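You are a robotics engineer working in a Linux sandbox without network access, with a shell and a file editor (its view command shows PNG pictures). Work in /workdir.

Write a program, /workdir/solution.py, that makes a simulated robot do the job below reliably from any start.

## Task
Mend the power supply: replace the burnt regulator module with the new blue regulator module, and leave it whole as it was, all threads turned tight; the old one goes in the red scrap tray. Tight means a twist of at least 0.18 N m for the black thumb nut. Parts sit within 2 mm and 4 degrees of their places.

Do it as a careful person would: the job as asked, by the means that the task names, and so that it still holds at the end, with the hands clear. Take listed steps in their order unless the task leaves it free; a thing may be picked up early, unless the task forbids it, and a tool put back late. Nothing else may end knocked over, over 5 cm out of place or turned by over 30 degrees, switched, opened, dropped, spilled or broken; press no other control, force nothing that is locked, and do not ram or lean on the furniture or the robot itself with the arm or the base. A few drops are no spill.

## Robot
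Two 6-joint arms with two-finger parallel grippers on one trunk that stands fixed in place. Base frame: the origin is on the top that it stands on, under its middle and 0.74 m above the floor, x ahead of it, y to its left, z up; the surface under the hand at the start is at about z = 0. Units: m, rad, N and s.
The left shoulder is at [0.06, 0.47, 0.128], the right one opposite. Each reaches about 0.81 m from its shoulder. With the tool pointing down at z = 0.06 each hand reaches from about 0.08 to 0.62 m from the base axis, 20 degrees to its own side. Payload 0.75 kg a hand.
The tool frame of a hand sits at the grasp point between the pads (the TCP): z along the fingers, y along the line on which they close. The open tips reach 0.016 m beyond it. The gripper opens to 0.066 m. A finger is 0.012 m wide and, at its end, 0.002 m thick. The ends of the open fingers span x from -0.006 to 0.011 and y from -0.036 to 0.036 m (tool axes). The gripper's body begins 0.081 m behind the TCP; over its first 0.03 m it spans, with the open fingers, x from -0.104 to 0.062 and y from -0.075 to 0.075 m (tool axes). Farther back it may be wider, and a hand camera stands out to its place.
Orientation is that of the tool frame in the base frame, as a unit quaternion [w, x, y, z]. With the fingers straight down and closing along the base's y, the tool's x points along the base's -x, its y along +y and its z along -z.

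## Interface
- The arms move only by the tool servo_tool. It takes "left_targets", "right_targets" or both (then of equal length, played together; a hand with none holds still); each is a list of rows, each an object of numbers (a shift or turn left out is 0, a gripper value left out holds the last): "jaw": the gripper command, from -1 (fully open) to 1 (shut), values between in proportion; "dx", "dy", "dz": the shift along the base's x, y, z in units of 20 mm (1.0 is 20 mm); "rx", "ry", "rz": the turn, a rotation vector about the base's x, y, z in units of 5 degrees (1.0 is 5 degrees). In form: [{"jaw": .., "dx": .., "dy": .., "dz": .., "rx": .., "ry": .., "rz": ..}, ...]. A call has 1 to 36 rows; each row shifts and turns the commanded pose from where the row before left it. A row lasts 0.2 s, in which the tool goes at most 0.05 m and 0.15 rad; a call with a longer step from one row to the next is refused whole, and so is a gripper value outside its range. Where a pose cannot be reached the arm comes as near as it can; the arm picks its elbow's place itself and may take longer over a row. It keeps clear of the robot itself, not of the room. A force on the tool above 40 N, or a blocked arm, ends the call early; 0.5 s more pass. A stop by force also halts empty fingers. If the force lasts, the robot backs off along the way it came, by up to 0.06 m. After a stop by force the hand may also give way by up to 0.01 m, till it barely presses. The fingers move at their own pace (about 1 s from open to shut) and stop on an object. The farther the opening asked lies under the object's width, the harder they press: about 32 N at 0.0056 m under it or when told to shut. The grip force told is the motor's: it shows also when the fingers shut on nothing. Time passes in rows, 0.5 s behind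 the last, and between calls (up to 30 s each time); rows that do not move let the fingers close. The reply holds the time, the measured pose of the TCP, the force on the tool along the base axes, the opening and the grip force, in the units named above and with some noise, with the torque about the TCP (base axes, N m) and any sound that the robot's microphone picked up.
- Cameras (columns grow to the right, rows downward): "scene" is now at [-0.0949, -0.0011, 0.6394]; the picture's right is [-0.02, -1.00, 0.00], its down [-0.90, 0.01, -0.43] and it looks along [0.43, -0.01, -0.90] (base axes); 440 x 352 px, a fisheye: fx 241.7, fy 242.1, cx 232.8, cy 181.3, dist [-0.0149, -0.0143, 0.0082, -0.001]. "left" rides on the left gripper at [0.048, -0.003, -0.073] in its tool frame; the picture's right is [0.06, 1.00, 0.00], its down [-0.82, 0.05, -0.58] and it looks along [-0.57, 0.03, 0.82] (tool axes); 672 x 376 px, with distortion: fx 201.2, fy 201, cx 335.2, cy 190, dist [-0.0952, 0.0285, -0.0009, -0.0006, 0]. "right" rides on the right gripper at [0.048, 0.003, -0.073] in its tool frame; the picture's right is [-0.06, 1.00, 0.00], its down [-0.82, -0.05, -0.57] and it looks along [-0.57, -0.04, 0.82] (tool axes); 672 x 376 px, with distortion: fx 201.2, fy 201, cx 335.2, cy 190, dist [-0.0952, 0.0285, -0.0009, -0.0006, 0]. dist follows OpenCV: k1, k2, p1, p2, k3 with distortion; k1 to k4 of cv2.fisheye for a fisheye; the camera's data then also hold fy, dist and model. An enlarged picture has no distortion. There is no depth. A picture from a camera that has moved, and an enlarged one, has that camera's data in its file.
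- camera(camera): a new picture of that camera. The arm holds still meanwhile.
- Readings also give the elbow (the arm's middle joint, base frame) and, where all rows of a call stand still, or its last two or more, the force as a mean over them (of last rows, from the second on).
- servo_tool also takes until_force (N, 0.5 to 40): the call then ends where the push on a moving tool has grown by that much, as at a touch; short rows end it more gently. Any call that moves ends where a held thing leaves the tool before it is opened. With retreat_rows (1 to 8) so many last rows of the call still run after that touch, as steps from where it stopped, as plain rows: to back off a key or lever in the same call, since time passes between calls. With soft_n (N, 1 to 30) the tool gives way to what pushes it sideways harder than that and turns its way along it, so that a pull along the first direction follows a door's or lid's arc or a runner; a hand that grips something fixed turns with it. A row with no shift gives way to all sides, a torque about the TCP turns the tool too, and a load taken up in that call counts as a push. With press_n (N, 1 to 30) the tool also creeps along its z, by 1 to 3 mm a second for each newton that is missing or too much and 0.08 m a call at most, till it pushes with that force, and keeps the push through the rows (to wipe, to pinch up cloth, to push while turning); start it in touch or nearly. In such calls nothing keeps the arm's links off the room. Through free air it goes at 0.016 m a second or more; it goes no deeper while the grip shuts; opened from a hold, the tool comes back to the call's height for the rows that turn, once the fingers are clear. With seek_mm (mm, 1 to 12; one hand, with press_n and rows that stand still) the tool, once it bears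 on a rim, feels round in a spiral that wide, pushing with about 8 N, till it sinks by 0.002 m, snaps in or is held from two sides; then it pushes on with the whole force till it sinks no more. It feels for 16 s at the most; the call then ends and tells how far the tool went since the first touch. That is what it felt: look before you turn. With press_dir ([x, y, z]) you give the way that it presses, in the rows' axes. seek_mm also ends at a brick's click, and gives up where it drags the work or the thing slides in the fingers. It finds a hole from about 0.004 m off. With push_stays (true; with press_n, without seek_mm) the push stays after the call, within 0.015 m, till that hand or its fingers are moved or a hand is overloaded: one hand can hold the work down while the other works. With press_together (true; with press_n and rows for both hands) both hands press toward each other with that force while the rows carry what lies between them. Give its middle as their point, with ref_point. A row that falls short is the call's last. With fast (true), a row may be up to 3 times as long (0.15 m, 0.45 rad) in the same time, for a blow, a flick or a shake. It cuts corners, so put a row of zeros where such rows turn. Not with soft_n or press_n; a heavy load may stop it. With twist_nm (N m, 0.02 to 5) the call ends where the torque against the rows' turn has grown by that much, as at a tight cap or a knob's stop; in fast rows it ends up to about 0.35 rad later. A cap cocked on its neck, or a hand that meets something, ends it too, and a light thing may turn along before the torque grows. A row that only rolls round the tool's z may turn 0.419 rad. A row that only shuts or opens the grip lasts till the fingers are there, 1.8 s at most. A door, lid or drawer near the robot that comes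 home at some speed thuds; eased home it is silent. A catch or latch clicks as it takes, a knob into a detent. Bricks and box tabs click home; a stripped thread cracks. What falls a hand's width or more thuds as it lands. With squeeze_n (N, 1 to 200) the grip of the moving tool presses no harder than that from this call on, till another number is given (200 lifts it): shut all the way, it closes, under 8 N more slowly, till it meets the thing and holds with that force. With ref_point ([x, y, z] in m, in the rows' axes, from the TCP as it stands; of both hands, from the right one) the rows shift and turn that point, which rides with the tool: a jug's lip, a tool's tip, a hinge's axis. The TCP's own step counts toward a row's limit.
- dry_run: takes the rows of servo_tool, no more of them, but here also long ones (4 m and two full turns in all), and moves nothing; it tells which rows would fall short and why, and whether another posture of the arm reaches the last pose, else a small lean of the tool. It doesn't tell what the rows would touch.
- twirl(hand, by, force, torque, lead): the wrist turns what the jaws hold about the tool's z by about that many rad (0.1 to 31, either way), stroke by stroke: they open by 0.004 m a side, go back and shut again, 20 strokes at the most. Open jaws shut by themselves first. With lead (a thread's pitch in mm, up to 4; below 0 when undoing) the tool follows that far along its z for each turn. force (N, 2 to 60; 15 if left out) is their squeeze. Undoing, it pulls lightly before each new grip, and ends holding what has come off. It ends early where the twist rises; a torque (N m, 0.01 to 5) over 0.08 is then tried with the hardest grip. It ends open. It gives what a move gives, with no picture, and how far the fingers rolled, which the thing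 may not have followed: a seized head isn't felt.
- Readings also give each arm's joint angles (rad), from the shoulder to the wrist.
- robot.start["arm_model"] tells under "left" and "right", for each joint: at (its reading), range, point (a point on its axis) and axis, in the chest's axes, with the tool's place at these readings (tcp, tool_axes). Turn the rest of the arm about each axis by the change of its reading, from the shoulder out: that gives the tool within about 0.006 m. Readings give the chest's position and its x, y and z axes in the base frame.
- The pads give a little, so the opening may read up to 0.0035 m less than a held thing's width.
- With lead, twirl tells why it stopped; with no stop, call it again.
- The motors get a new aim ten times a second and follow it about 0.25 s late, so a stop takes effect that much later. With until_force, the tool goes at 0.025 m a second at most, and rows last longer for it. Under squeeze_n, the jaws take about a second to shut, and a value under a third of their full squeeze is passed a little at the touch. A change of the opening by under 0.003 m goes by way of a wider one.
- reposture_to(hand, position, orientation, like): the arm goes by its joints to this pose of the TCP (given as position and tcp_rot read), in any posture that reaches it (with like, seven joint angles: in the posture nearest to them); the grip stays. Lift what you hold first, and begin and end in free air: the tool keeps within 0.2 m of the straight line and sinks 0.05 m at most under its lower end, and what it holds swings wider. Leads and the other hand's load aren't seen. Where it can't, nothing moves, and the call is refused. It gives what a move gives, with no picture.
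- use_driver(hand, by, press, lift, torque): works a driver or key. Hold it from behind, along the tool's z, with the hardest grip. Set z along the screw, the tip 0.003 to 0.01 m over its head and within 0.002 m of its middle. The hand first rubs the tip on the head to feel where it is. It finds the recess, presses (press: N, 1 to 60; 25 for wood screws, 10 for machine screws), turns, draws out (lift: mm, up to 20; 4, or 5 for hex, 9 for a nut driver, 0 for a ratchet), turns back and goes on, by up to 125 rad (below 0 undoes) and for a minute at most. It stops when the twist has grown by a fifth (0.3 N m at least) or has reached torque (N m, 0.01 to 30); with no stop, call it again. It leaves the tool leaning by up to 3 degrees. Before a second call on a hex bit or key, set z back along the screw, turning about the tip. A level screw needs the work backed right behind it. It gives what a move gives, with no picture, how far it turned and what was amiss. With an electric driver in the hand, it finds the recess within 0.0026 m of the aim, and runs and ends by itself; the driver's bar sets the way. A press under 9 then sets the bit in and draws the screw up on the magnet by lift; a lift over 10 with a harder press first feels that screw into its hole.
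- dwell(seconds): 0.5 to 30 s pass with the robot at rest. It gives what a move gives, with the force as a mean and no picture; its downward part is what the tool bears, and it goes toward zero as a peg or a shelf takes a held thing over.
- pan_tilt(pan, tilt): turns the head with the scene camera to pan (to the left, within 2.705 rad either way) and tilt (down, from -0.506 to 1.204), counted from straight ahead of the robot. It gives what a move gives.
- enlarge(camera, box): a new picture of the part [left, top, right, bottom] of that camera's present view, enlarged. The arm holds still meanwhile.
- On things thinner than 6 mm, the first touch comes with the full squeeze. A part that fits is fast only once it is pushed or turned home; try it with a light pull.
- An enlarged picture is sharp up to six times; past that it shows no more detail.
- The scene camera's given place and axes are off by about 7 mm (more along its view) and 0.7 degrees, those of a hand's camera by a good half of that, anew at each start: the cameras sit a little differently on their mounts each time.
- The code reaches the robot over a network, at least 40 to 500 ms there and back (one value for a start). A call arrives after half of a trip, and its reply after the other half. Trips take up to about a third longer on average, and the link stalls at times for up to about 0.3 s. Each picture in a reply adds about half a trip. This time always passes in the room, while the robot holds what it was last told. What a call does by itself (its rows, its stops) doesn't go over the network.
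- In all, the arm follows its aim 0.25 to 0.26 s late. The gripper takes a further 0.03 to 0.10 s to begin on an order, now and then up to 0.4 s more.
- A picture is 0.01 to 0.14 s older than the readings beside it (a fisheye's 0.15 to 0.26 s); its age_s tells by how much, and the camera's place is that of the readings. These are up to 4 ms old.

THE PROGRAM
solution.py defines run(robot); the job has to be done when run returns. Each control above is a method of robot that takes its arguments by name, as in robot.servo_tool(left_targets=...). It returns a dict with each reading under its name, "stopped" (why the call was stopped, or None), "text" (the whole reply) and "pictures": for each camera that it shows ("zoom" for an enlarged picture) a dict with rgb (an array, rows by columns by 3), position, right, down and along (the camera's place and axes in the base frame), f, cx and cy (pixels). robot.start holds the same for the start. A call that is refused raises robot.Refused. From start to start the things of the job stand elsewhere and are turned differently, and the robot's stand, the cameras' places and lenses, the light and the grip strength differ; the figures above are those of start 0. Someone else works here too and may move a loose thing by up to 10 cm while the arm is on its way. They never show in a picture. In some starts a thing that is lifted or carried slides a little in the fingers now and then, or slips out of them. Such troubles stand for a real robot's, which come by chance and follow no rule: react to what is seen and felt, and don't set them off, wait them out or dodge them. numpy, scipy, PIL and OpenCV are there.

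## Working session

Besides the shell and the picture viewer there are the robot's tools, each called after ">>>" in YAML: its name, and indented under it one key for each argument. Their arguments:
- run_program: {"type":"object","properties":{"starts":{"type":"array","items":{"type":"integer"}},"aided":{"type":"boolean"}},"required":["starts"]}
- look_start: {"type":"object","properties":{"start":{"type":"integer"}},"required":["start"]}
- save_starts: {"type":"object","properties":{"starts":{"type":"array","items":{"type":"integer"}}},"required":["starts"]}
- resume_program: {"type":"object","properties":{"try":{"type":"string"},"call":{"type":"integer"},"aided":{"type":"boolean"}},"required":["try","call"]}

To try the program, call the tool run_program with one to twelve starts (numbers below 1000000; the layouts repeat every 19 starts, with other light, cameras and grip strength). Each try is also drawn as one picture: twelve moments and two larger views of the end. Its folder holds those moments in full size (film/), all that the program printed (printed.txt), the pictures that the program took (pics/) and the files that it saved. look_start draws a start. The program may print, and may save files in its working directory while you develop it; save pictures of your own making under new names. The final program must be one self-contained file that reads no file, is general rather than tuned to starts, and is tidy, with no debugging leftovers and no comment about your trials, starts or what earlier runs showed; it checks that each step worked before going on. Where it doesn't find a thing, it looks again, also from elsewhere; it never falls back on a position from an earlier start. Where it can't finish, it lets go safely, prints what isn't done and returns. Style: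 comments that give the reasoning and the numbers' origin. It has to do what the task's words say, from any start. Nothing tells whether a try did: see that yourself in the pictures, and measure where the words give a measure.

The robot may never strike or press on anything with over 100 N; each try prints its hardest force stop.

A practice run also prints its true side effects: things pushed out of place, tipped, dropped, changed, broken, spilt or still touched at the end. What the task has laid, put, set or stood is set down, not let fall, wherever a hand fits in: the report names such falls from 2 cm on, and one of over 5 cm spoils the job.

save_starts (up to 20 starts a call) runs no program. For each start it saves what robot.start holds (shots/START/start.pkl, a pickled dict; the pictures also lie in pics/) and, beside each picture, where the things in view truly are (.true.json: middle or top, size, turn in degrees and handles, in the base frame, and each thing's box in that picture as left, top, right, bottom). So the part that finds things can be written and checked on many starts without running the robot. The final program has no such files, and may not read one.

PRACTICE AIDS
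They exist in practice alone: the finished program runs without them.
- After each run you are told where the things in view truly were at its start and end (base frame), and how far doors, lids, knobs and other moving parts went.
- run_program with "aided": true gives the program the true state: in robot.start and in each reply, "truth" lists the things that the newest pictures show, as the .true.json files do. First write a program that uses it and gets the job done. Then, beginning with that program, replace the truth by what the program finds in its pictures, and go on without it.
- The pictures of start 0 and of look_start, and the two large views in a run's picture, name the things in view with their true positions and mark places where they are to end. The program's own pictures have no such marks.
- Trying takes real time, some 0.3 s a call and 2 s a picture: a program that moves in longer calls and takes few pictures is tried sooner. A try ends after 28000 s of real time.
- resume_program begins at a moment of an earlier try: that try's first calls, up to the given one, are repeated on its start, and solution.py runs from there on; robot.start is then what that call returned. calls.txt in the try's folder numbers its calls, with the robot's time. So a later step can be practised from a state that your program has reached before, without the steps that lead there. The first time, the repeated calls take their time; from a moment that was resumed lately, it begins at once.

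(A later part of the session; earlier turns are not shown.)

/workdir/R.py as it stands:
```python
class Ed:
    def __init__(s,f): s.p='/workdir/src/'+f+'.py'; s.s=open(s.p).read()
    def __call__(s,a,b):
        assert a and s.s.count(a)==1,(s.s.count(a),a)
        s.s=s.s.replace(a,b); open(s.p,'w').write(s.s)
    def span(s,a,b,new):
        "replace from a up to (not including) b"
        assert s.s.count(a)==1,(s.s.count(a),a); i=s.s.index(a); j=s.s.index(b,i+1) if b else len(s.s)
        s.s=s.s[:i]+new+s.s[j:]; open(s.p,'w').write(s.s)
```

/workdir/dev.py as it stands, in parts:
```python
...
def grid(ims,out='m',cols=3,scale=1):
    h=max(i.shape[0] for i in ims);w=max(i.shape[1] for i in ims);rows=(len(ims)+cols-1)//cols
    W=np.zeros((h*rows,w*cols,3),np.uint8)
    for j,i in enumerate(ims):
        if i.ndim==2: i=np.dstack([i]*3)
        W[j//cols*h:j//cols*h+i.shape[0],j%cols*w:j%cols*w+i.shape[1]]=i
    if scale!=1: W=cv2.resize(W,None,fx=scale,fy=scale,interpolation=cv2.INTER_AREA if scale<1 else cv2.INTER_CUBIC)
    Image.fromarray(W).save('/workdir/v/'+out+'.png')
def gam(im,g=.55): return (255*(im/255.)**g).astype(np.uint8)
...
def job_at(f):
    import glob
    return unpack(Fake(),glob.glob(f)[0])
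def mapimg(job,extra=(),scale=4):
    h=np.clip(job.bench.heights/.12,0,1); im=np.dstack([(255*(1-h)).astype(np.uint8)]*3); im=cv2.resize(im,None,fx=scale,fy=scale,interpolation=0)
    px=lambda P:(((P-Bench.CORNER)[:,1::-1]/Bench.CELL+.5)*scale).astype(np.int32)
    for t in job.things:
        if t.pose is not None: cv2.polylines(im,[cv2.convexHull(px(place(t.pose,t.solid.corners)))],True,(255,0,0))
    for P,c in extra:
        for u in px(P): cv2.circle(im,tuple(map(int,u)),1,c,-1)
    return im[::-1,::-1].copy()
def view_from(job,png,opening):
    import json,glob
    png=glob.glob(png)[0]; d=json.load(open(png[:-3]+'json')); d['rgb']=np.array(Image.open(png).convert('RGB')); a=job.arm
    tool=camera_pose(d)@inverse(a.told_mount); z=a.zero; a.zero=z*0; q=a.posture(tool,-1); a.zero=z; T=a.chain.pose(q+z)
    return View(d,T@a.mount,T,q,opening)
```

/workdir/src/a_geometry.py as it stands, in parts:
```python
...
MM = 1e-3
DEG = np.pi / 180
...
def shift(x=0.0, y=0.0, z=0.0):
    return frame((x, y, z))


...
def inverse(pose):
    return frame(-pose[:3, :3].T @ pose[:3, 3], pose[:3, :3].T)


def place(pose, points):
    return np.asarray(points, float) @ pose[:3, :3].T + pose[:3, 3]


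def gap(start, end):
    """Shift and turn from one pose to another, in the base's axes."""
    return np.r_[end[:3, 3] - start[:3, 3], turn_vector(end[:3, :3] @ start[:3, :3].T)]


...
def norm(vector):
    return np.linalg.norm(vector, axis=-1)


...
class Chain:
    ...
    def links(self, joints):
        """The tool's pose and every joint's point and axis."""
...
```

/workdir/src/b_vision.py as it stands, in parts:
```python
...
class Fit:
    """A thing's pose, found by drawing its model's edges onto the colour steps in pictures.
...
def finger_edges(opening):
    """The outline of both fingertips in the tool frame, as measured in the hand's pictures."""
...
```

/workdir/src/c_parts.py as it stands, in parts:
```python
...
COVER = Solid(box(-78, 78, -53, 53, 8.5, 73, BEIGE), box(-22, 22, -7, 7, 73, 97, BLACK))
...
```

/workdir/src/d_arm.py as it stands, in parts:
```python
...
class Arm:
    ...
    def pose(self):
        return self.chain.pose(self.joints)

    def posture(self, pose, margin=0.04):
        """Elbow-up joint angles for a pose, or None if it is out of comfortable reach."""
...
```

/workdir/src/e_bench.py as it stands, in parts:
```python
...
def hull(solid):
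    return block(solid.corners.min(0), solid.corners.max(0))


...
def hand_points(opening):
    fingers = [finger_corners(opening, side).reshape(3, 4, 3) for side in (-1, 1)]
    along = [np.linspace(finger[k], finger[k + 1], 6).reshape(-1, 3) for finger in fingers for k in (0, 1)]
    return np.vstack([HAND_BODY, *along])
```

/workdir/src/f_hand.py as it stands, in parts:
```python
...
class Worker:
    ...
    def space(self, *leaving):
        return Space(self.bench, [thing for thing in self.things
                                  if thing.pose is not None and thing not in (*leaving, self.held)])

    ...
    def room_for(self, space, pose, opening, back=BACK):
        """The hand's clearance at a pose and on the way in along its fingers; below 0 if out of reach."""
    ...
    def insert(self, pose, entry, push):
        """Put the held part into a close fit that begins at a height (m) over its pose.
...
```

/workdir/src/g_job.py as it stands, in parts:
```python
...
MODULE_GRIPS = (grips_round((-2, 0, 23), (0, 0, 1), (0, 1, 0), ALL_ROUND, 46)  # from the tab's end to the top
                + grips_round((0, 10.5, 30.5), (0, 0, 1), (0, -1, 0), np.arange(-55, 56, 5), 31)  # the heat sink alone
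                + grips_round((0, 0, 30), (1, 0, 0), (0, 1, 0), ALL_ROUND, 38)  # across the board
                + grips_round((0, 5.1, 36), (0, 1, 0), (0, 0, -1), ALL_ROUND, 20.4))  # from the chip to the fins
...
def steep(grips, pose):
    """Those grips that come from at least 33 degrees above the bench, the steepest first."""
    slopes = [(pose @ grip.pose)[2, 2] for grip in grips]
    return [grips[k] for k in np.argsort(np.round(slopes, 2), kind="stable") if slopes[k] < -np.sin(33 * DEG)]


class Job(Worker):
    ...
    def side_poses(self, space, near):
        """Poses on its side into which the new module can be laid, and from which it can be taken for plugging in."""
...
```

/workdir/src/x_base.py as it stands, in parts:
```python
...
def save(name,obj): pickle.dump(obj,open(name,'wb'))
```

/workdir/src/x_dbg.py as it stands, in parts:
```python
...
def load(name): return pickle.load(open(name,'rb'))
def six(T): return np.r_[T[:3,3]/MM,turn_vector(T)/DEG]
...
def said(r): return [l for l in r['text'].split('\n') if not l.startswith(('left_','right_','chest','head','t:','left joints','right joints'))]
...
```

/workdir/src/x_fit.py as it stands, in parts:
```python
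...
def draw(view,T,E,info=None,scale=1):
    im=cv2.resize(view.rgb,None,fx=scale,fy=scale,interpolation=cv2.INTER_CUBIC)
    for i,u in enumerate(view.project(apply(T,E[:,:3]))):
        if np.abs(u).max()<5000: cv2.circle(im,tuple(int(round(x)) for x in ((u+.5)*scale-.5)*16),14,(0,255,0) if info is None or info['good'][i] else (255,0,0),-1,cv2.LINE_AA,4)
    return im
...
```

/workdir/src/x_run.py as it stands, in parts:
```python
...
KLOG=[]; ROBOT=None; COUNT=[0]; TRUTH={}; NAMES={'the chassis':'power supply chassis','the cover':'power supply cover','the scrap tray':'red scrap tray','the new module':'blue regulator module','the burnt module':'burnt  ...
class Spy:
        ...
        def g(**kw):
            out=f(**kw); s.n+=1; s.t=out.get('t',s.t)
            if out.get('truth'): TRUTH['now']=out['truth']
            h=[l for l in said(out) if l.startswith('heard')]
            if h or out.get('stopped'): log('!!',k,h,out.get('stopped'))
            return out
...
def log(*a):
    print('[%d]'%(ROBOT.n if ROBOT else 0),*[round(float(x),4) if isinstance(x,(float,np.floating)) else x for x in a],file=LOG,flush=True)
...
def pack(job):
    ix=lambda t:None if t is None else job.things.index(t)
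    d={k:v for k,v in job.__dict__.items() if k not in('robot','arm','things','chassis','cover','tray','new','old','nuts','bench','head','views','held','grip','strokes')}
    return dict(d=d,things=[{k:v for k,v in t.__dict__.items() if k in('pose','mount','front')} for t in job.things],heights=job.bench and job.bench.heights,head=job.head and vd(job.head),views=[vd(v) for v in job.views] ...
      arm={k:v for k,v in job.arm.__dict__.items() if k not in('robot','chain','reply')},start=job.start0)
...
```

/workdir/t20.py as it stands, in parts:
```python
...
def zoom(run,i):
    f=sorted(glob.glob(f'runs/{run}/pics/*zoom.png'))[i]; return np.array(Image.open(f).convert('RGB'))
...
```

```bash
cd /workdir && cat >> dev.py <<'E'
def kshow(run,calls,state=2):
    K=load('runs/%s/klog.pkl'%run); job=job_at('runs/%s/state%02d.pkl'%(run,state)); a=job.arm
    ids=[int(l.split()[0]) for l in open('runs/%s/calls.txt'%run) if 'servo_tool' in l]
    for c in calls:
        if c in ids and ids.index(c)<len(K):
            k=K[ids.index(c)]; p=a.chain.pose(k[1]+a.zero); print(c,p[:3,3]/MM,'q',k[1],'dq',(k[0]-k[1])*1e3,'F',k[2],k[5] or '')
    return job,K,ids
E
cat > /tmp/t.py <<'E'
import sys,json,re; sys.path.insert(0,'/workdir')
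from dev import *
job=job_at('runs/050_start12/state02.pkl'); a=job.arm; print(a.chain.low,a.chain.high)
m=job.new; g=MODULE_GRIPS[38]
for back in (.035,.02,0):
    T=m.pose@g.pose@shift(z=-back); q=a.posture(T); pose,links,_=a.chain.links(q); pts=place(pose,hand_points(g.opening))
    own=np.vstack([links[0],np.linspace(links[1],links[2],6)]); d=norm(pts[:,None]-own); print(q,d.min(0),links[:5].round(3).tolist())
ims=[np.array(Image.open('runs/050_start10/pics/%03d_zoom.png'%k).convert('RGB')) for k in (14,19)]
fs=sorted(glob.glob('runs/050_start10/pics/*zoom.png')); print([f[-12:-9] for f in fs[:40]])
ims=[np.array(Image.open(f).convert('RGB')) for f in fs[2:6]]
grid([gam(i,.7) for i in ims],cols=2)
E
python3 /tmp/t.py | sed 's/np.float64//g; s/  */ /g'
```

```text
[-3.05 -1.82 0.03 -3.05 -1.83 -3.05] [3.05 1.22 3.11 3.05 2.2 3.05]
[ 0.39 -0.15 2.56 0.6 1.18 -2.47] [0.11 0.11 0.12 0.15 0.18 0.2 0.24] [[0.06, 0.47, 0.08], [0.06, 0.47, 0.128], [0.072, 0.465, 0.434], [0.196, 0.414, 0.286], [0.259, 0.388, 0.212]]
[ 0.43 -0.13 2.59 0.63 1.12 -2.48] [0.11 0.11 0.12 0.15 0.18 0.2 0.24] [[0.06, 0.47, 0.08], [0.06, 0.47, 0.128], [0.08, 0.461, 0.433], [0.194, 0.409, 0.278], [0.251, 0.383, 0.2]]
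[ 0.48 -0.08 2.62 0.69 1.04 -2.51] [0.11 0.11 0.12 0.15 0.17 0.2 0.24] [[0.06, 0.47, 0.08], [0.06, 0.47, 0.128], [0.092, 0.454, 0.432], [0.192, 0.401, 0.267], [0.242, 0.375, 0.184]]
['009', '010', '014', '015', '019', '020', '024', '025', '029', '030', '034', '035', '040', '041', '045', '046', '056', '057', '061', '062', '066', '067', '071', '072', '076', '077', '081', '082', '087', '088', '092', '093', '102', '104', '107', '108', '112', '115', '119', '122']
```

View /workdir/v/m.png

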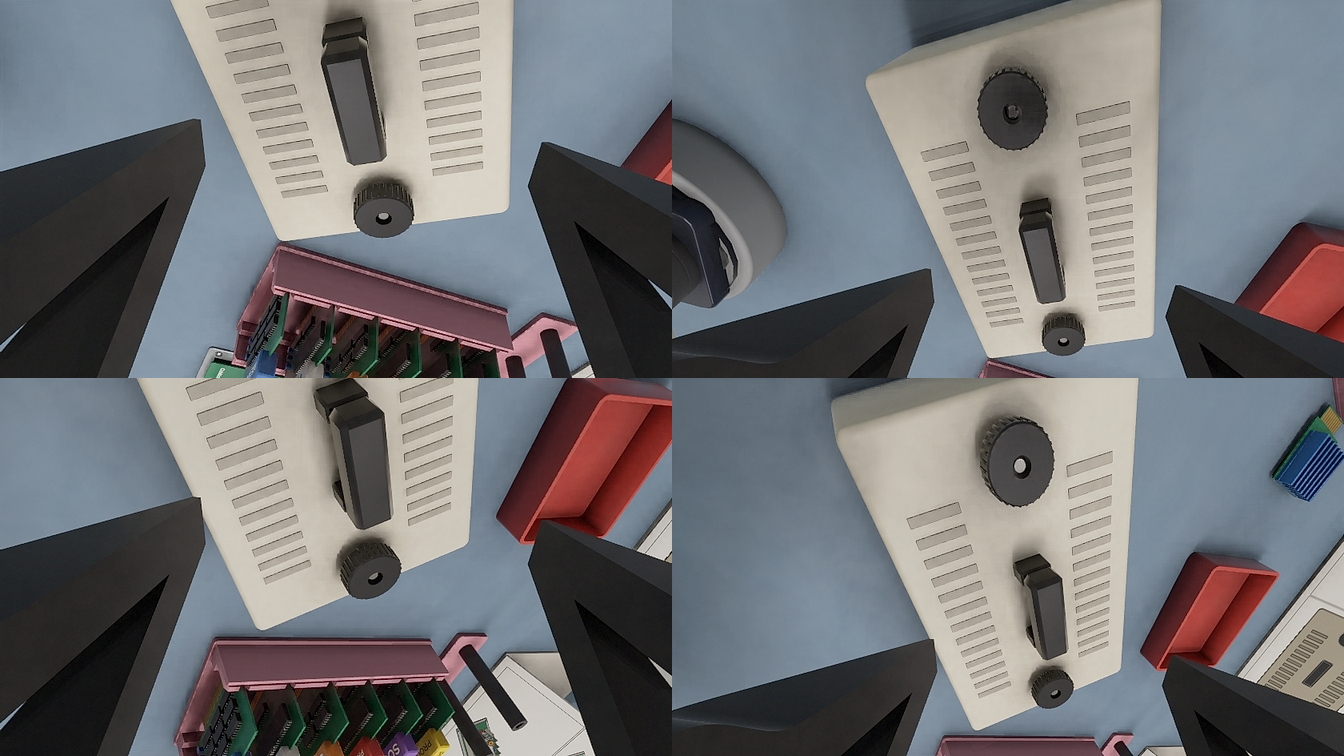

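```bash
cd /workdir && cat > /tmp/t.py <<'E'
import sys,json,re; sys.path.insert(0,'/workdir')
from dev import *
job=job_at('runs/050_start10/state01.pkl'); a=job.arm; good=a.mount.copy(); a.mount=a.told_mount
K=load('runs/050_start10/klog.pkl')
ims=[]
for n in (14,19,24):
    v=view_from(job,'runs/050_start10/pics/%03d_zoom.png'%n,.066); E=finger_edges(.066)
    def fit_from(guess): return Fit([v],guess,lambda *_:E,np.array([4,2.5,1.5,.6,.3])*MM,(5*MM,)*3+(.2*DEG,)*3)
    F=[fit_from(v.tool@shift(*np.array(s)*MM)) for s in itertools.product((0,-4,4,-8,8,-12,12),(0,-4,4,-8,8),(0,-6,6))]
    F.sort(key=lambda f:-f.share); print(n,[round(f.share,2) for f in F[:8]],six(inverse(v.tool)@F[0].pose)); b=fit_from(F[0].pose); print(b.share,six(inverse(v.tool)@b.pose))
    T=v.pose@inverse(good); b2=fit_from(T); print('  true',b2.share,six(inverse(v.tool)@T),six(inverse(v.tool)@b2.pose))
    ims.append(draw(v,b.pose,E,col=(255,0,0),im=draw(v,T,E,im=gam(v.rgb,.7))))
grid(ims[:2],cols=2)
E
python3 /tmp/t.py | sed 's/np.float64//g; s/  */ /g'; grep -a -m3 "gripper_width" -r runs/050_start10/printed.txt
```

```text
14 [0.67, 0.67, 0.67, 0.67, 0.65, 0.65, 0.65, 0.64] [-1.57 6.13 1.93 -0.04 0.02 0.02]
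0.6630434782608695 [-1.58 6.13 1.91 -0.08 0.05 0.04]
 true 0.9891304347826086 [-1.69 6.09 0.64 -0.44 0.17 0.12] [-1.67 6.13 1.13 -0.53 0.18 0.3 ]
19 [0.71, 0.7, 0.7, 0.7, 0.7, 0.7, 0.7, 0.62] [-1.57 6.13 1.97 -0.03 0.02 0.01]
0.717391304347826 [-1.59 6.13 1.97 -0.06 0.04 0.02]
 true 0.7608695652173914 [-1.69 6.09 0.64 -0.44 0.17 0.12] [-1.63 6.09 1.59 -0.44 0.2 0.13]
24 [0.77, 0.76, 0.76, 0.75, 0.7, 0.7, 0.68, 0.68] [-3.18 5.25 5.65 0.02 0.02 0. ]
0.7608695652173914 [-3.18 5.25 5.66 0.03 0.04 0. ]
 true 1.0 [-1.69 6.09 0.64 -0.44 0.17 0.12] [-1.68 6.13 1.14 -0.53 0.18 0.3 ]
```

View /workdir/v/m.png

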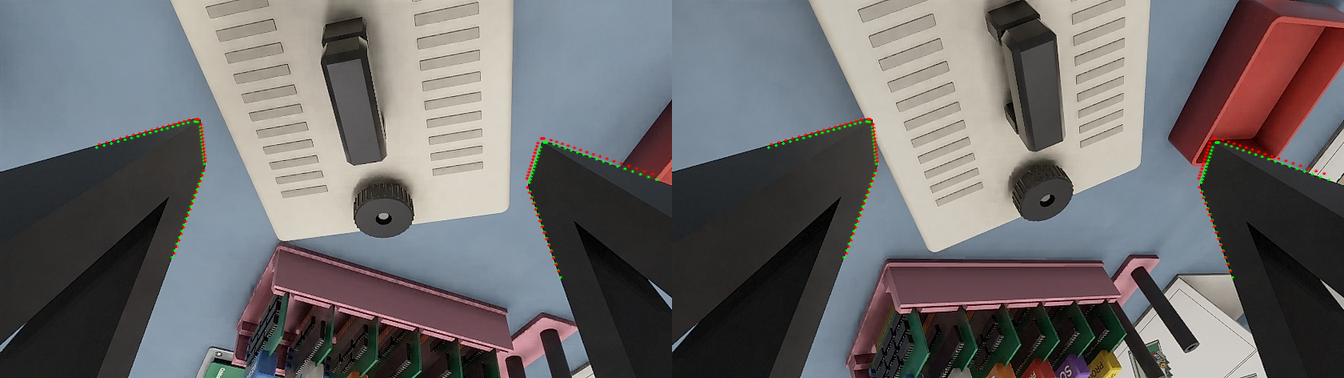

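```bash
cd /workdir && cat > /tmp/t.py <<'E'
import sys,json,re; sys.path.insert(0,'/workdir')
from dev import *
for run in sorted(glob.glob('runs/050_*')+glob.glob('runs/049_start[034]')):
    job=job_at(run+'/state01.pkl'); a=job.arm; good=a.mount.copy(); a.mount=a.told_mount
    png=sorted(glob.glob(run+'/pics/*zoom.png'))[2]
    v=view_from(job,png,.066); E=finger_edges(.066); T=v.pose@inverse(good); out=[]
    for lee in (.2,1.0,2.0):
        def fit_from(guess): return Fit([v],guess,lambda *_:E,np.array([4,2.5,1.5,.6,.3])*MM,(5*MM,)*3+(lee*DEG,)*3)
        F=[fit_from(v.tool@shift(*np.array(s)*MM)) for s in itertools.product((0,-6,6,-12,12),(0,-6,6),(0,-6,6))]
        F.sort(key=lambda f:-f.share); b=fit_from(F[0].pose); out+=[round(b.share,2),sum(f.share>.9 for f in F),six(inverse(T)@b.pose)[:3]]
    print(run[5:],six(inverse(v.tool)@T),*out)
E
python3 /tmp/t.py | sed 's/np.float64//g; s/  */ /g'
```

```text
049_start0 [ 3.73 1.34 -3. 0.26 -0. 0.2 ] 0.96 2 [ 0.08 -0.07 0.13] 0.96 2 [0.09 0.1 0.12] 0.96 2 [0.09 0.13 0.11]
049_start3 [ 8.65 -0.11 -4.81 0.4 -0.1 0.21] 0.97 4 [-0.24 -0.03 -0.12] 0.97 4 [-0.24 0.11 -0.13] 0.97 4 [-0.23 0.14 -0.13]
049_start4 [ 6.32 -2.59 -3.41 -0.22 0.06 0.24] 0.98 2 [-0.06 -0.25 0.04] 0.98 2 [-0.07 -0.09 0.06] 0.98 2 [-0.07 -0.07 0.06]
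050_start10 [-1.69 6.09 0.64 -0.44 0.17 0.12] 0.7 0 [-2.25 -1.38 7.11] 0.99 4 [0.04 0.15 0.47] 0.99 4 [0.04 0.15 0.47]
050_start11 [2.41 0.17 0.34 0.01 0.55 0.1 ] 0.99 4 [ 0.02 -0.15 -0.02] 1.0 4 [ 0. -0.03 -0. ] 1.0 4 [ 0. -0. -0.01]
050_start12 [10.31 -3.41 -1.67 0.09 0.01 0.02] 0.91 3 [-0.06 -0.45 -0.44] 0.91 3 [-0.06 -0.31 -0.43] 0.91 2 [-0.06 -0.29 -0.43]
050_start5 [-6.74 -2.27 1.55 -0.16 -0.27 0.17] 1.0 4 [ 0.31 -0.17 -0.26] 1.0 4 [ 0.31 -0.06 -0.27] 1.0 4 [ 0.31 -0.03 -0.26]
050_start6 [ 0.22 -0.07 1.16 0.41 0.1 0.29] 1.0 5 [-0.24 -0.11 -0.17] 1.0 5 [-0.24 0.16 -0.18] 1.0 5 [-0.24 0.2 -0.19]
050_start7 [-2.56 -0.78 4.53 -0.26 -0.14 0.22] 1.0 4 [0.14 0.51 0.04] 1.0 3 [0.14 0.52 0.04] 1.0 3 [0.14 0.52 0.04]
050_start8 [ 1.69 -0.39 -2.68 0.33 0.21 0.28] 0.95 3 [-0.34 -0.39 -0.04] 0.96 3 [-0.34 -0.17 -0.05] 0.96 3 [-0.34 -0.12 -0.05]
050_start9 [ 3.46 -0.44 -2.62 -0.18 0.09 -0.05] 0.92 2 [-0.13 0.73 -0.32] 0.92 2 [-0.13 0.76 -0.32] 0.92 2 [-0.13 0.77 -0.32]
```

```bash
cd /workdir && cat > /tmp/e.py <<'E'
import sys; sys.path.insert(0,'/workdir')
from R import Ed
r=Ed('d_arm')
r('''(5 * MM,) * 3 + (0.2 * DEG,) * 3)''','''(5 * MM,) * 3 + (DEG,) * 3)''')
r('''itertools.product((0, -4, 4, -8, 8, -12, 12), (0, -4, 4, -8, 8), (0, -6, 6))''','''itertools.product(range(-16, 17, 4), range(-8, 9, 4), (-6, 0, 6))''')
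r=Ed('x_run')
r('''            if h or out.get('stopped'): log('!!',k,h,out.get('stopped'))''','''            if h or out.get('stopped'): log('!!',k,h,(out.get('stopped') or '')[:70])
            if 'out of reach' in out.get('text',''): log('!!',[l for l in said(out) if 'reach' in l],out.get('left_joint angles'))''')
r('''            log(traceback.format_exc()); print''','''            save('klog.pkl',KLOG); log(traceback.format_exc()); print''')
r('''    save('state%02d.pkl'%(k+1),pack(job));''','''    save('klog.pkl',KLOG); save('state%02d.pkl'%(k+1),pack(job));''')
E
python3 /tmp/e.py; cat > /tmp/t.py <<'E'
import sys,json,re; sys.path.insert(0,'/workdir')
from dev import *
job=job_at('runs/050_start12/state02.pkl'); a=job.arm; m=job.new; space=job.space(m)
for g in steep(MODULE_GRIPS,m.pose):
    T=m.pose@g.pose; q=a.posture(T)
    if q is None: continue
    pose,links,_=a.chain.links(q); pts=place(pose,hand_points(g.opening)); own=np.vstack([links[0],np.linspace(links[1],links[2],6)]); d=norm(pts[:,None]-own)
    rm=job.room_for(space,T,g.opening)
    if rm>.004 or d.min()>.1: print(MODULE_GRIPS.index(g),g.width,T[:3,2],q,round(d.min(),3),round(rm/MM))
job=job_at('runs/050_start10/state02.pkl'); m=job.new; space=job.space(m); print(len(job.berths),len(list(job.side_poses(space,m.pose[:3,3]))))
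b=job.berths; job.berths=[]; S=list(job.side_poses(space,m.pose[:3,3])); print(len(S))
grid([mapimg(job,[(np.array([p[:3,3] for p in S]),(0,0,255))]+[(place(p,hull(COVER)),(255,160,0)) for p in b[::10]],3)],cols=1)
E
python3 /tmp/t.py | sed 's/np.float64//g; s/  */ /g'; ./L 050_start10 201 | head -64 | grep -av "down\|travel" | cut -c1-130
```

```text
48 0.046 [ 0. 0. -1.] [ 1.14 -0.29 2.62 -0. 0.81 -1.36] 0.11 -572
49 0.046 [ 0. 0. -1.] [ 1.1 -0.29 2.63 0. 0.81 1.74] 0.11 -10
191 0.038 [ 0. 0. -1.] [ 1.12 -0.25 2.59 -0. 0.8 0.19] 0.136 -357
46 0.046 [-0.1 -0.08 -0.99] [ 1. -0.3 2.64 0.18 0.8 -1.63] 0.11 -528
47 0.046 [-0.1 -0.08 -0.99] [ 0.96 -0.3 2.64 0.18 0.8 1.47] 0.11 -493
50 0.046 [ 0.11 0.08 -0.99] [ 1.28 -0.25 2.6 -0.17 0.85 -1.11] 0.112 -396
51 0.046 [ 0.11 0.08 -0.99] [ 1.24 -0.26 2.61 -0.17 0.85 2. ] 0.111 -456
189 0.038 [-0.08 0.1 -0.99] [ 1.1 -0.16 2.51 0.03 0.92 0.15] 0.146 13
44 0.046 [-0.21 -0.15 -0.97] [ 0.85 -0.28 2.64 0.36 0.83 -1.9 ] 0.11 -302
45 0.046 [-0.21 -0.15 -0.97] [ 0.81 -0.27 2.64 0.36 0.83 1.2 ] 0.11 -236
52 0.046 [ 0.21 0.15 -0.97] [ 1.4 -0.2 2.58 -0.3 0.91 -0.9 ] 0.114 -24
53 0.046 [ 0.21 0.15 -0.97] [ 1.37 -0.21 2.58 -0.3 0.91 2.21] 0.113 -123
187 0.038 [-0.15 0.21 -0.97] [ 1.08 -0.06 2.42 0.04 1.04 0.12] 0.157 12
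42 0.046 [-0.31 -0.23 -0.92] [ 0.71 -0.23 2.64 0.5 0.89 -2.14] 0.11 8
43 0.046 [-0.31 -0.23 -0.92] [ 0.68 -0.22 2.64 0.5 0.89 0.97] 0.109 9
54 0.046 [ 0.31 0.23 -0.92] [ 1.51 -0.12 2.55 -0.4 0.98 -0.73] 0.117 12
55 0.046 [ 0.31 0.23 -0.92] [ 1.48 -0.14 2.55 -0.4 0.98 2.39] 0.116 12
185 0.038 [-0.23 0.31 -0.92] [1.07 0.04 2.34 0.06 1.15 0.1 ] 0.169 12
40 0.046 [-0.4 -0.3 -0.87] [ 0.59 -0.17 2.64 0.61 0.96 -2.34] 0.11 9
41 0.046 [-0.4 -0.3 -0.87] [ 0.56 -0.15 2.63 0.61 0.96 0.77] 0.11 9
56 0.046 [ 0.4 0.3 -0.87] [ 1.59 -0.04 2.51 -0.47 1.06 -0.6 ] 0.121 12
57 0.046 [ 0.4 0.3 -0.87] [ 1.57 -0.06 2.52 -0.47 1.07 2.52] 0.119 12
183 0.038 [-0.3 0.4 -0.87] [1.06 0.14 2.27 0.07 1.26 0.09] 0.177 12
38 0.046 [-0.49 -0.36 -0.79] [ 0.48 -0.08 2.62 0.69 1.04 -2.51] 0.109 9
39 0.046 [-0.49 -0.36 -0.79] [ 0.46 -0.05 2.62 0.68 1.03 0.6 ] 0.11 9
58 0.046 [ 0.49 0.36 -0.79] [ 1.66 0.05 2.47 -0.52 1.15 -0.49] 0.125 12
59 0.046 [ 0.49 0.36 -0.79] [ 1.65 0.03 2.48 -0.53 1.15 2.63] 0.123 12
181 0.038 [-0.36 0.49 -0.79] [1.05 0.23 2.19 0.07 1.37 0.08] 0.182 12
36 0.046 [-0.57 -0.42 -0.71] [ 0.39 0.02 2.6 0.74 1.12 -2.65] 0.109 9
37 0.046 [-0.57 -0.42 -0.71] [0.37 0.05 2.6 0.73 1.11 0.47] 0.11 10
60 0.046 [ 0.57 0.42 -0.71] [ 1.72 0.15 2.43 -0.56 1.23 -0.41] 0.13 11
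61 0.046 [ 0.57 0.42 -0.71] [ 1.71 0.12 2.44 -0.56 1.24 2.72] 0.127 12
179 0.038 [-0.42 0.57 -0.71] [1.04 0.33 2.12 0.08 1.47 0.07] 0.187 11
34 0.046 [-0.64 -0.47 -0.61] [ 0.32 0.13 2.58 0.77 1.2 -2.76] 0.11 10
35 0.046 [-0.64 -0.47 -0.61] [0.31 0.16 2.57 0.77 1.19 0.36] 0.11 -8
62 0.046 [ 0.64 0.47 -0.61] [ 1.77 0.25 2.39 -0.58 1.32 -0.34] 0.135 -8
63 0.046 [ 0.64 0.47 -0.61] [ 1.76 0.22 2.4 -0.59 1.32 2.79] 0.132 12
177 0.038 [-0.47 0.64 -0.61] [1.04 0.42 2.06 0.08 1.58 0.06] 0.188 -8
209 8
19
[201] fit cover (312, 312, [ 0.18, -0.13, -0.21, -0.03, 0.16, 0.11]))
[201] truth the cover [198.35 99.71 52.54] off [-2.65 -1.29 -0.46] yaw -41.0
[201] ===== 2 turn the new module on its side 360.4 cpu 59.4762
[204] fit the new module 479 0.83 0.79 [-0.02 -0.04 -0.02 0.02 0.01 0.31]
[204] truth the new module [405.64 230.75 10.17] off [-3.36 -1.25 0.17] yaw 0.0
[204] TROUBLE there is no room to turn the new module 2 [' line 1684, in turn_new_module']
[207] fit the new module 476 0.82 0.79 [ 0.13 0.2 -0.03 0.03 -0. 0.01]
[207] truth the new module [405.77 230.95 10.13] off [-3.23 -1.05 0.13] yaw 0.0
[207] move 110 0.031 [-0.34 0. -0.94] [ 0.01 0.34 -0.94] [0.32 0.22 0.01]
[211] fit the new module 447 0.77 0.81 [-0.22 -0.07 -0.04 0.05 -0.05 0.35]
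[211] truth the new module [405.68 230.87 10.06] off [-3.32 -1.13 0.06] yaw 0.0
[215] at [ 0.26 -0.01 1.39 0.13 -0.24 0.17]
[217] grasp the new module 0.0296 33.1
[222] fit the new module 303 0.73 0.82 [ 0.25 -0.65 -0.9 -0.95 0.23 -0.51]
[222] in hand the new module [ 1.48 -0.15 0.42 -0.27 0.95 0.32]
[222] truth the new module [300.78 218.75 37.53] off [-3.22 -0.25 -0.47] yaw -91.0
[229] truth the new module [300. 220. 10.2] off [-2. -3. 0.2] yaw -91.0
[235] fit the new module 426 0.7 0.88 [-0.79 1.75 -0.01 0.04 -0.05 0.05]
[235] fit the new module 427 0.7 0.88 [-0.02 0.68 -0.01 0.04 -0.05 0.91]
[235] truth the new module [299.2 221.72 10.17] off [-2.8 -0.28 0.17] yaw -91.0
[235] move 136 0.031 [-0.01 -0.71 -0.71] [-0.08 0.8 -0.6 ] [0.34 0.31 0.02]
[239] fit the new module 480 0.81 0.76 [-0.55 0.46 -0.09 0.08 -0.09 0.17]
[239] truth the new module [298.64 222.11 10.05] off [-3.36 0.11 0.05] yaw -91.0
[248] at [-0.03 0.73 -0.4 -0.45 0.04 0.05]
[250] grasp the new module 0.0299 33.1
[254] fit the new module 255 0.65 0.69 [ 0.26 1.18 -1.11 -1.21 0.06 -0.13]
[254] fit the new module 255 0.65 0.69 [ 0.26 1.18 -1.11 -1.21 0.06 -0.13]
[254] fit the new module 199 0.52 0.66 [-0.2 7.01 -2.3 -3.71 -0.16 -0.29]
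[254] fit the new module 182 0.69 0.74 [ 0.07 4.17 1.28 -0.33 0.1 -0.3 ]
[254] fit the new module 240 0.63 0.73 [ 0.7 0.12 -1.28 -6.49 -0.42 0.14]
[254] fit the new module 202 0.56 0.7 [ 1.19 -4.66 1.88 4.2 0.72 -0.02]
[254] fit the new module 173 0.54 0.76 [ 0.49 -5.49 0.77 -1.01 0.16 0.1 ]
[254] fit the new module 208 0.59 0.66 [-0.1 -0.5 -1.85 -1.22 0.11 -0.07]
[254] fit the new module 162 0.45 0.53 [ 0.22 0.26 0.59 2.02 0.54 -0.07]
[254] fit the new module 143 0.6 0.74 [ 0.23 -3.09 -1.41 -0.81 -0.04 0.21]
[254] fit the new module 171 0.46 0.7 [ 0. 1.38 -1.1 -4.36 -0.32 0.01]
[254] fit the new module 210 0.54 0.66 [ 0.63 1.99 -2.45 -2.24 0.04 -0.08]
[254] fit the new module 183 0.7 0.74 [ 0.87 -3.21 0.84 -0.19 0.19 -0.08]
[254] fit the new module 214 0.6 0.72 [-0.29 2.17 -1.01 -8.9 -0.65 -0.29]
[254] fit the new module 172 0.48 0.69 [ 0.25 -1.06 1.62 0.98 0.36 -0.12]
[254] fit the new module 171 0.53 0.75 [-0.29 1.61 1.23 -0.43 0.23 -0.37]
[254] fit the new module 201 0.48 0.65 [ 0.5 -0.43 0.97 3.95 0.62 0.06]
[254] fit the new module 205 0.52 0.67 [ 0.76 2.28 0.23 3.3 0.42 -0.95]
[254] fit the new module 188 0.5 0.66 [ 0.25 0.04 -1.49 0.52 0.3 -0.19]
[254] in hand the new module [-5.66 0. 3.54 -0.2 11.87 0.07]
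[254] truth the new module [319.2 305.98 43.22] off [-2.8 3.98 1.22] yaw 103.0
```

View /workdir/v/m.png

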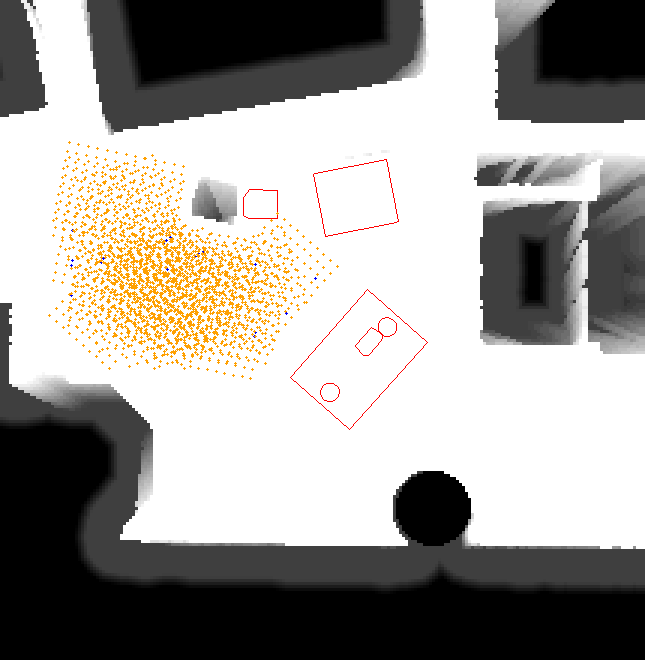

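```bash
cd /workdir && ./L 050_start10 254 | tail -n +21 | head -16 | cut -c1-130; ./F 050_start10 254_0 254_12 268_0 222_0
```

```text
[254] truth the new module [319.2 305.98 43.22] off [-2.8 3.98 1.22] yaw 103.0
[256] down [ 0.17 -0.95 7.25 -0.03 0.19 0.04] [-1.9 4.1 2.3] 0.0
[257] down [ 0.17 -0.95 6.65 0.05 0.13 -0. ] [0.1 0.7 2.1] 0.0
[258] down [ 0.57 -1.14 4.35 -0.17 -0.02 -0.09] [1. 0.1 2.1] 0.0
[259] down [ 0.57 -0.74 2.65 -0.06 0.09 -0.11] [ 1.9 -2.6 4.6] 0.0
[260] down [ 0.67 -0.43 2.55 0.06 0.07 -0.22] [ 1. -2.7 8.5] 3.7956
[261] down [ 0.77 -0.23 2.45 0.19 -0.26 -0.15] [ 0.9 -3.3 14.1] 9.395
[261] truth the new module [320. 300. 18.19] off [-4. 3. -0.81] yaw 94.0
[263] travel 4 62 -6
[268] fit the new module 26 0.17 0.11 [-0.1 -1.51 0.01 -0.02 0.01 -4.77]
[268] fit the new module 357 0.68 0.87 [-0.07 0.45 -0.11 -0.01 -0.05 0.16]
[268] truth the new module [316.99 331.67 10.07] off [-2.01 -0.33 0.07] yaw -97.0
[268] TROUBLE there is no room to turn the new module 2 [' line 1684, in turn_new_module']
[268] travel 1 6 16
[271] fit the new module 414 0.73 0.86 [-0.33 -0.2 0.01 0.04 -0.02 0.12]
[271] fit the new module 407 0.71 0.85 [ 0.44 0.6 -0. 0.05 -0.03 0.27]
```

View /workdir/v/m.png

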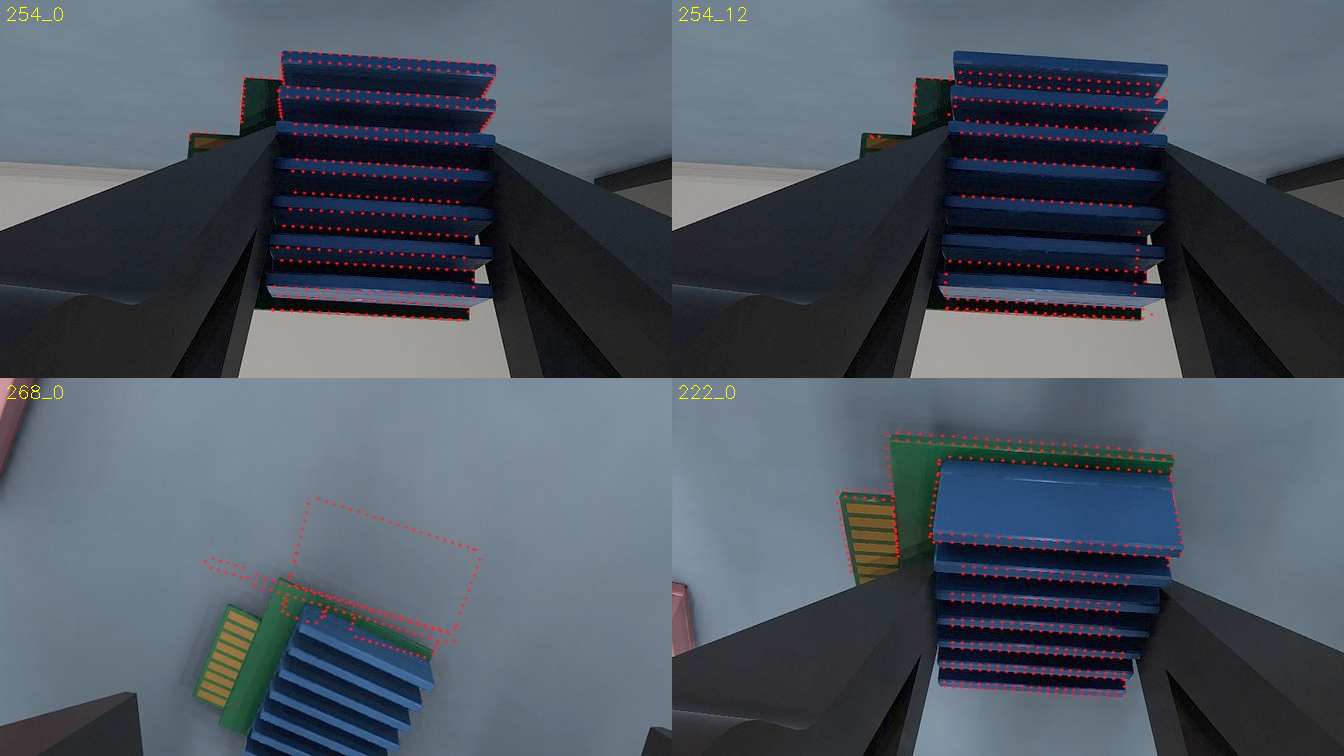

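```bash
cd /workdir && cat > /tmp/t.py <<'E'
import sys,json,re; sys.path.insert(0,'/workdir')
from dev import *
for run in ['050_start%d'%s for s in (5,6,7,8,9,11)]:
    L=open('runs/%s/log.txt'%run).read().split('\n'); calls=[int(re.match(r'\[(\d+)',l)[1]) for l in L if 'grasp the burnt' in l]
    K=load('runs/%s/klog.pkl'%run); job=job_at('runs/%s/state06.pkl'%run); a=job.arm
    ids=[int(l.split()[0]) for l in open('runs/%s/calls.txt'%run) if 'servo_tool' in l]
    for c in calls:
        k0,k1=K[ids.index(c)],K[ids.index(c+1)]; p0,p1=(a.chain.pose(k[1]+a.zero) for k in (k0,k1)); C=job.chassis.pose[:3,:3]
        g=gap(p0,p1); at=[l for l in L if ' at ' in l and c-5<int(re.match(r'\[(\d+)',l)[1])<=c][-1]
        print(run[4:],c,'r %.2f'%norm(p0[:2,3]-job.shoulder[:2]),g[:3]@C/MM,g[3:]@C/DEG,'F',k1[2]@C,'M',k1[3]@C,at[9:30],'pop' if any(l.startswith('[%d] !!'%(c+1)) for l in L) else '')
E
python3 /tmp/t.py | sed 's/np.float64//g; s/  */ /g'; ./L 050_start9 | grep -a -A12 "===== 6" | cut -c1-120 | head -5;  ./L 050_start9 | grep -a "truth the \(chassis\|burnt\)" | cut -c1-100 | head -12
```

```text
start5 473 r 0.52 [-4.04 -0.43 14.38] [-0.42 1.98 0.15] F [ -2.62 -0.19 -12.71] M [ 0.06 -0.28 -0.01] [ 1.05 1.37 -1.47 0 
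start5 495 r 0.52 [-2. -0.32 24.16] [-0.11 0.72 -0.09] F [ 0.62 -0.33 -4.6 ] M [ 0.03 -0.19 -0.01] [-0.1 -0.97 0.91 -0 
start6 400 r 0.50 [-0.94 -0.33 24.18] [-0.11 0.73 -0.13] F [-1.21 -1.47 -4.2 ] M [ 0.05 -0.18 0.02] [ 0.92 0.75 0.35 -0 pop
start7 357 r 0.45 [ 0.33 1.12 25.47] [-0.3 0.2 -0.16] F [-0.6 -0.16 -4.3 ] M [ 0.1 -0.19 0.06] [ 0.96 -0.59 -0.28 -0 pop
start8 388 r 0.51 [-0.49 -1.11 24.28] [-0.18 0.85 0.16] F [ 0.03 0.11 -4.3 ] M [ 0.11 -0.13 -0. ] [-0.2 -0.67 -0.15 -0 pop
start9 403 r 0.46 [-3.18 -2.45 11.35] [-1.73 1.33 -0.31] F [ -2.26 -0.42 -15.22] M [ 0.25 -0.16 -0.12] [-0.82 1.98 -1.47 0 
start9 430 r 0.45 [-3.42 -2.01 11.54] [-1.48 1.49 -0.37] F [ 0.27 1.21 -14.6 ] M [ 0.31 -0.26 -0.13] [ 1.17 0.27 0.68 -0 
start9 452 r 0.45 [-1.69 0.35 24.5 ] [-0.42 0.4 0.04] F [ 0.13 -0.4 -4.7 ] M [ 0.19 -0.11 -0.04] [ 0.93 -0.24 1.22 -0 pop
start11 408 r 0.53 [-0.05 -1.85 23.14] [-0.44 0.71 -0.04] F [ 0.82 -0.1 -3.2 ] M [ 0.11 -0.12 0.02] [ 0.14 -0.39 0.15 0 pop
[381] ===== 6 put the burnt module in the scrap tray 600.2 cpu 35.8011
[381] travel 1 13 18
[384] fit the scrap tray 310 0.84 0.89 [ 0.39 -0.08 0.19 0. -0.14 0.16]
[384] truth the scrap tray [396.17 314.91 14.2 ] off [-1.83 -2.09 0.2 ] yaw -102.0
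[384] travel 1 13 18
[381] truth the chassis [265.74 82.66 41.52] off [-3.26 -1.34 -0.48] yaw -117.0
[387] truth the chassis [265.77 82.73 41.55] off [-3.23 -1.27 -0.45] yaw -117.0
[391] truth the chassis [265.45 83.03 41.59] off [-3.55 -0.97 -0.41] yaw -117.0
[405] truth the burnt module [257.82 56.96 40.84] off [-0.18 -4.04 -1.16] yaw -118.0
[414] truth the chassis [263.37 86.68 41.57] off [-3.63 -1.32 -0.43] yaw -120.0
[418] truth the chassis [263.25 87.35 41.65] off [-3.75 -0.65 -0.35] yaw -120.0
[432] truth the burnt module [254.49 61.42 40.9 ] off [-0.51 -5.58 -2.1 ] yaw -120.0
[441] truth the chassis [261.22 92.76 41.73] off [-3.78 -1.24 -0.27] yaw -122.0
[445] truth the chassis [261.13 92.95 41.77] off [-3.87 -1.05 -0.23] yaw -122.0
[456] truth the burnt module [254.4 68.32 82.18] off [-3.6 -0.68 -0.82] yaw -122.0
[463] truth the burnt module [397.96 315.39 54.48] off [-2.04 -2.61 0.48] yaw 122.0
[471] truth the burnt module [396.15 315.04 28.66] off [-4.85 -1.96 0.66] yaw 122.0
```

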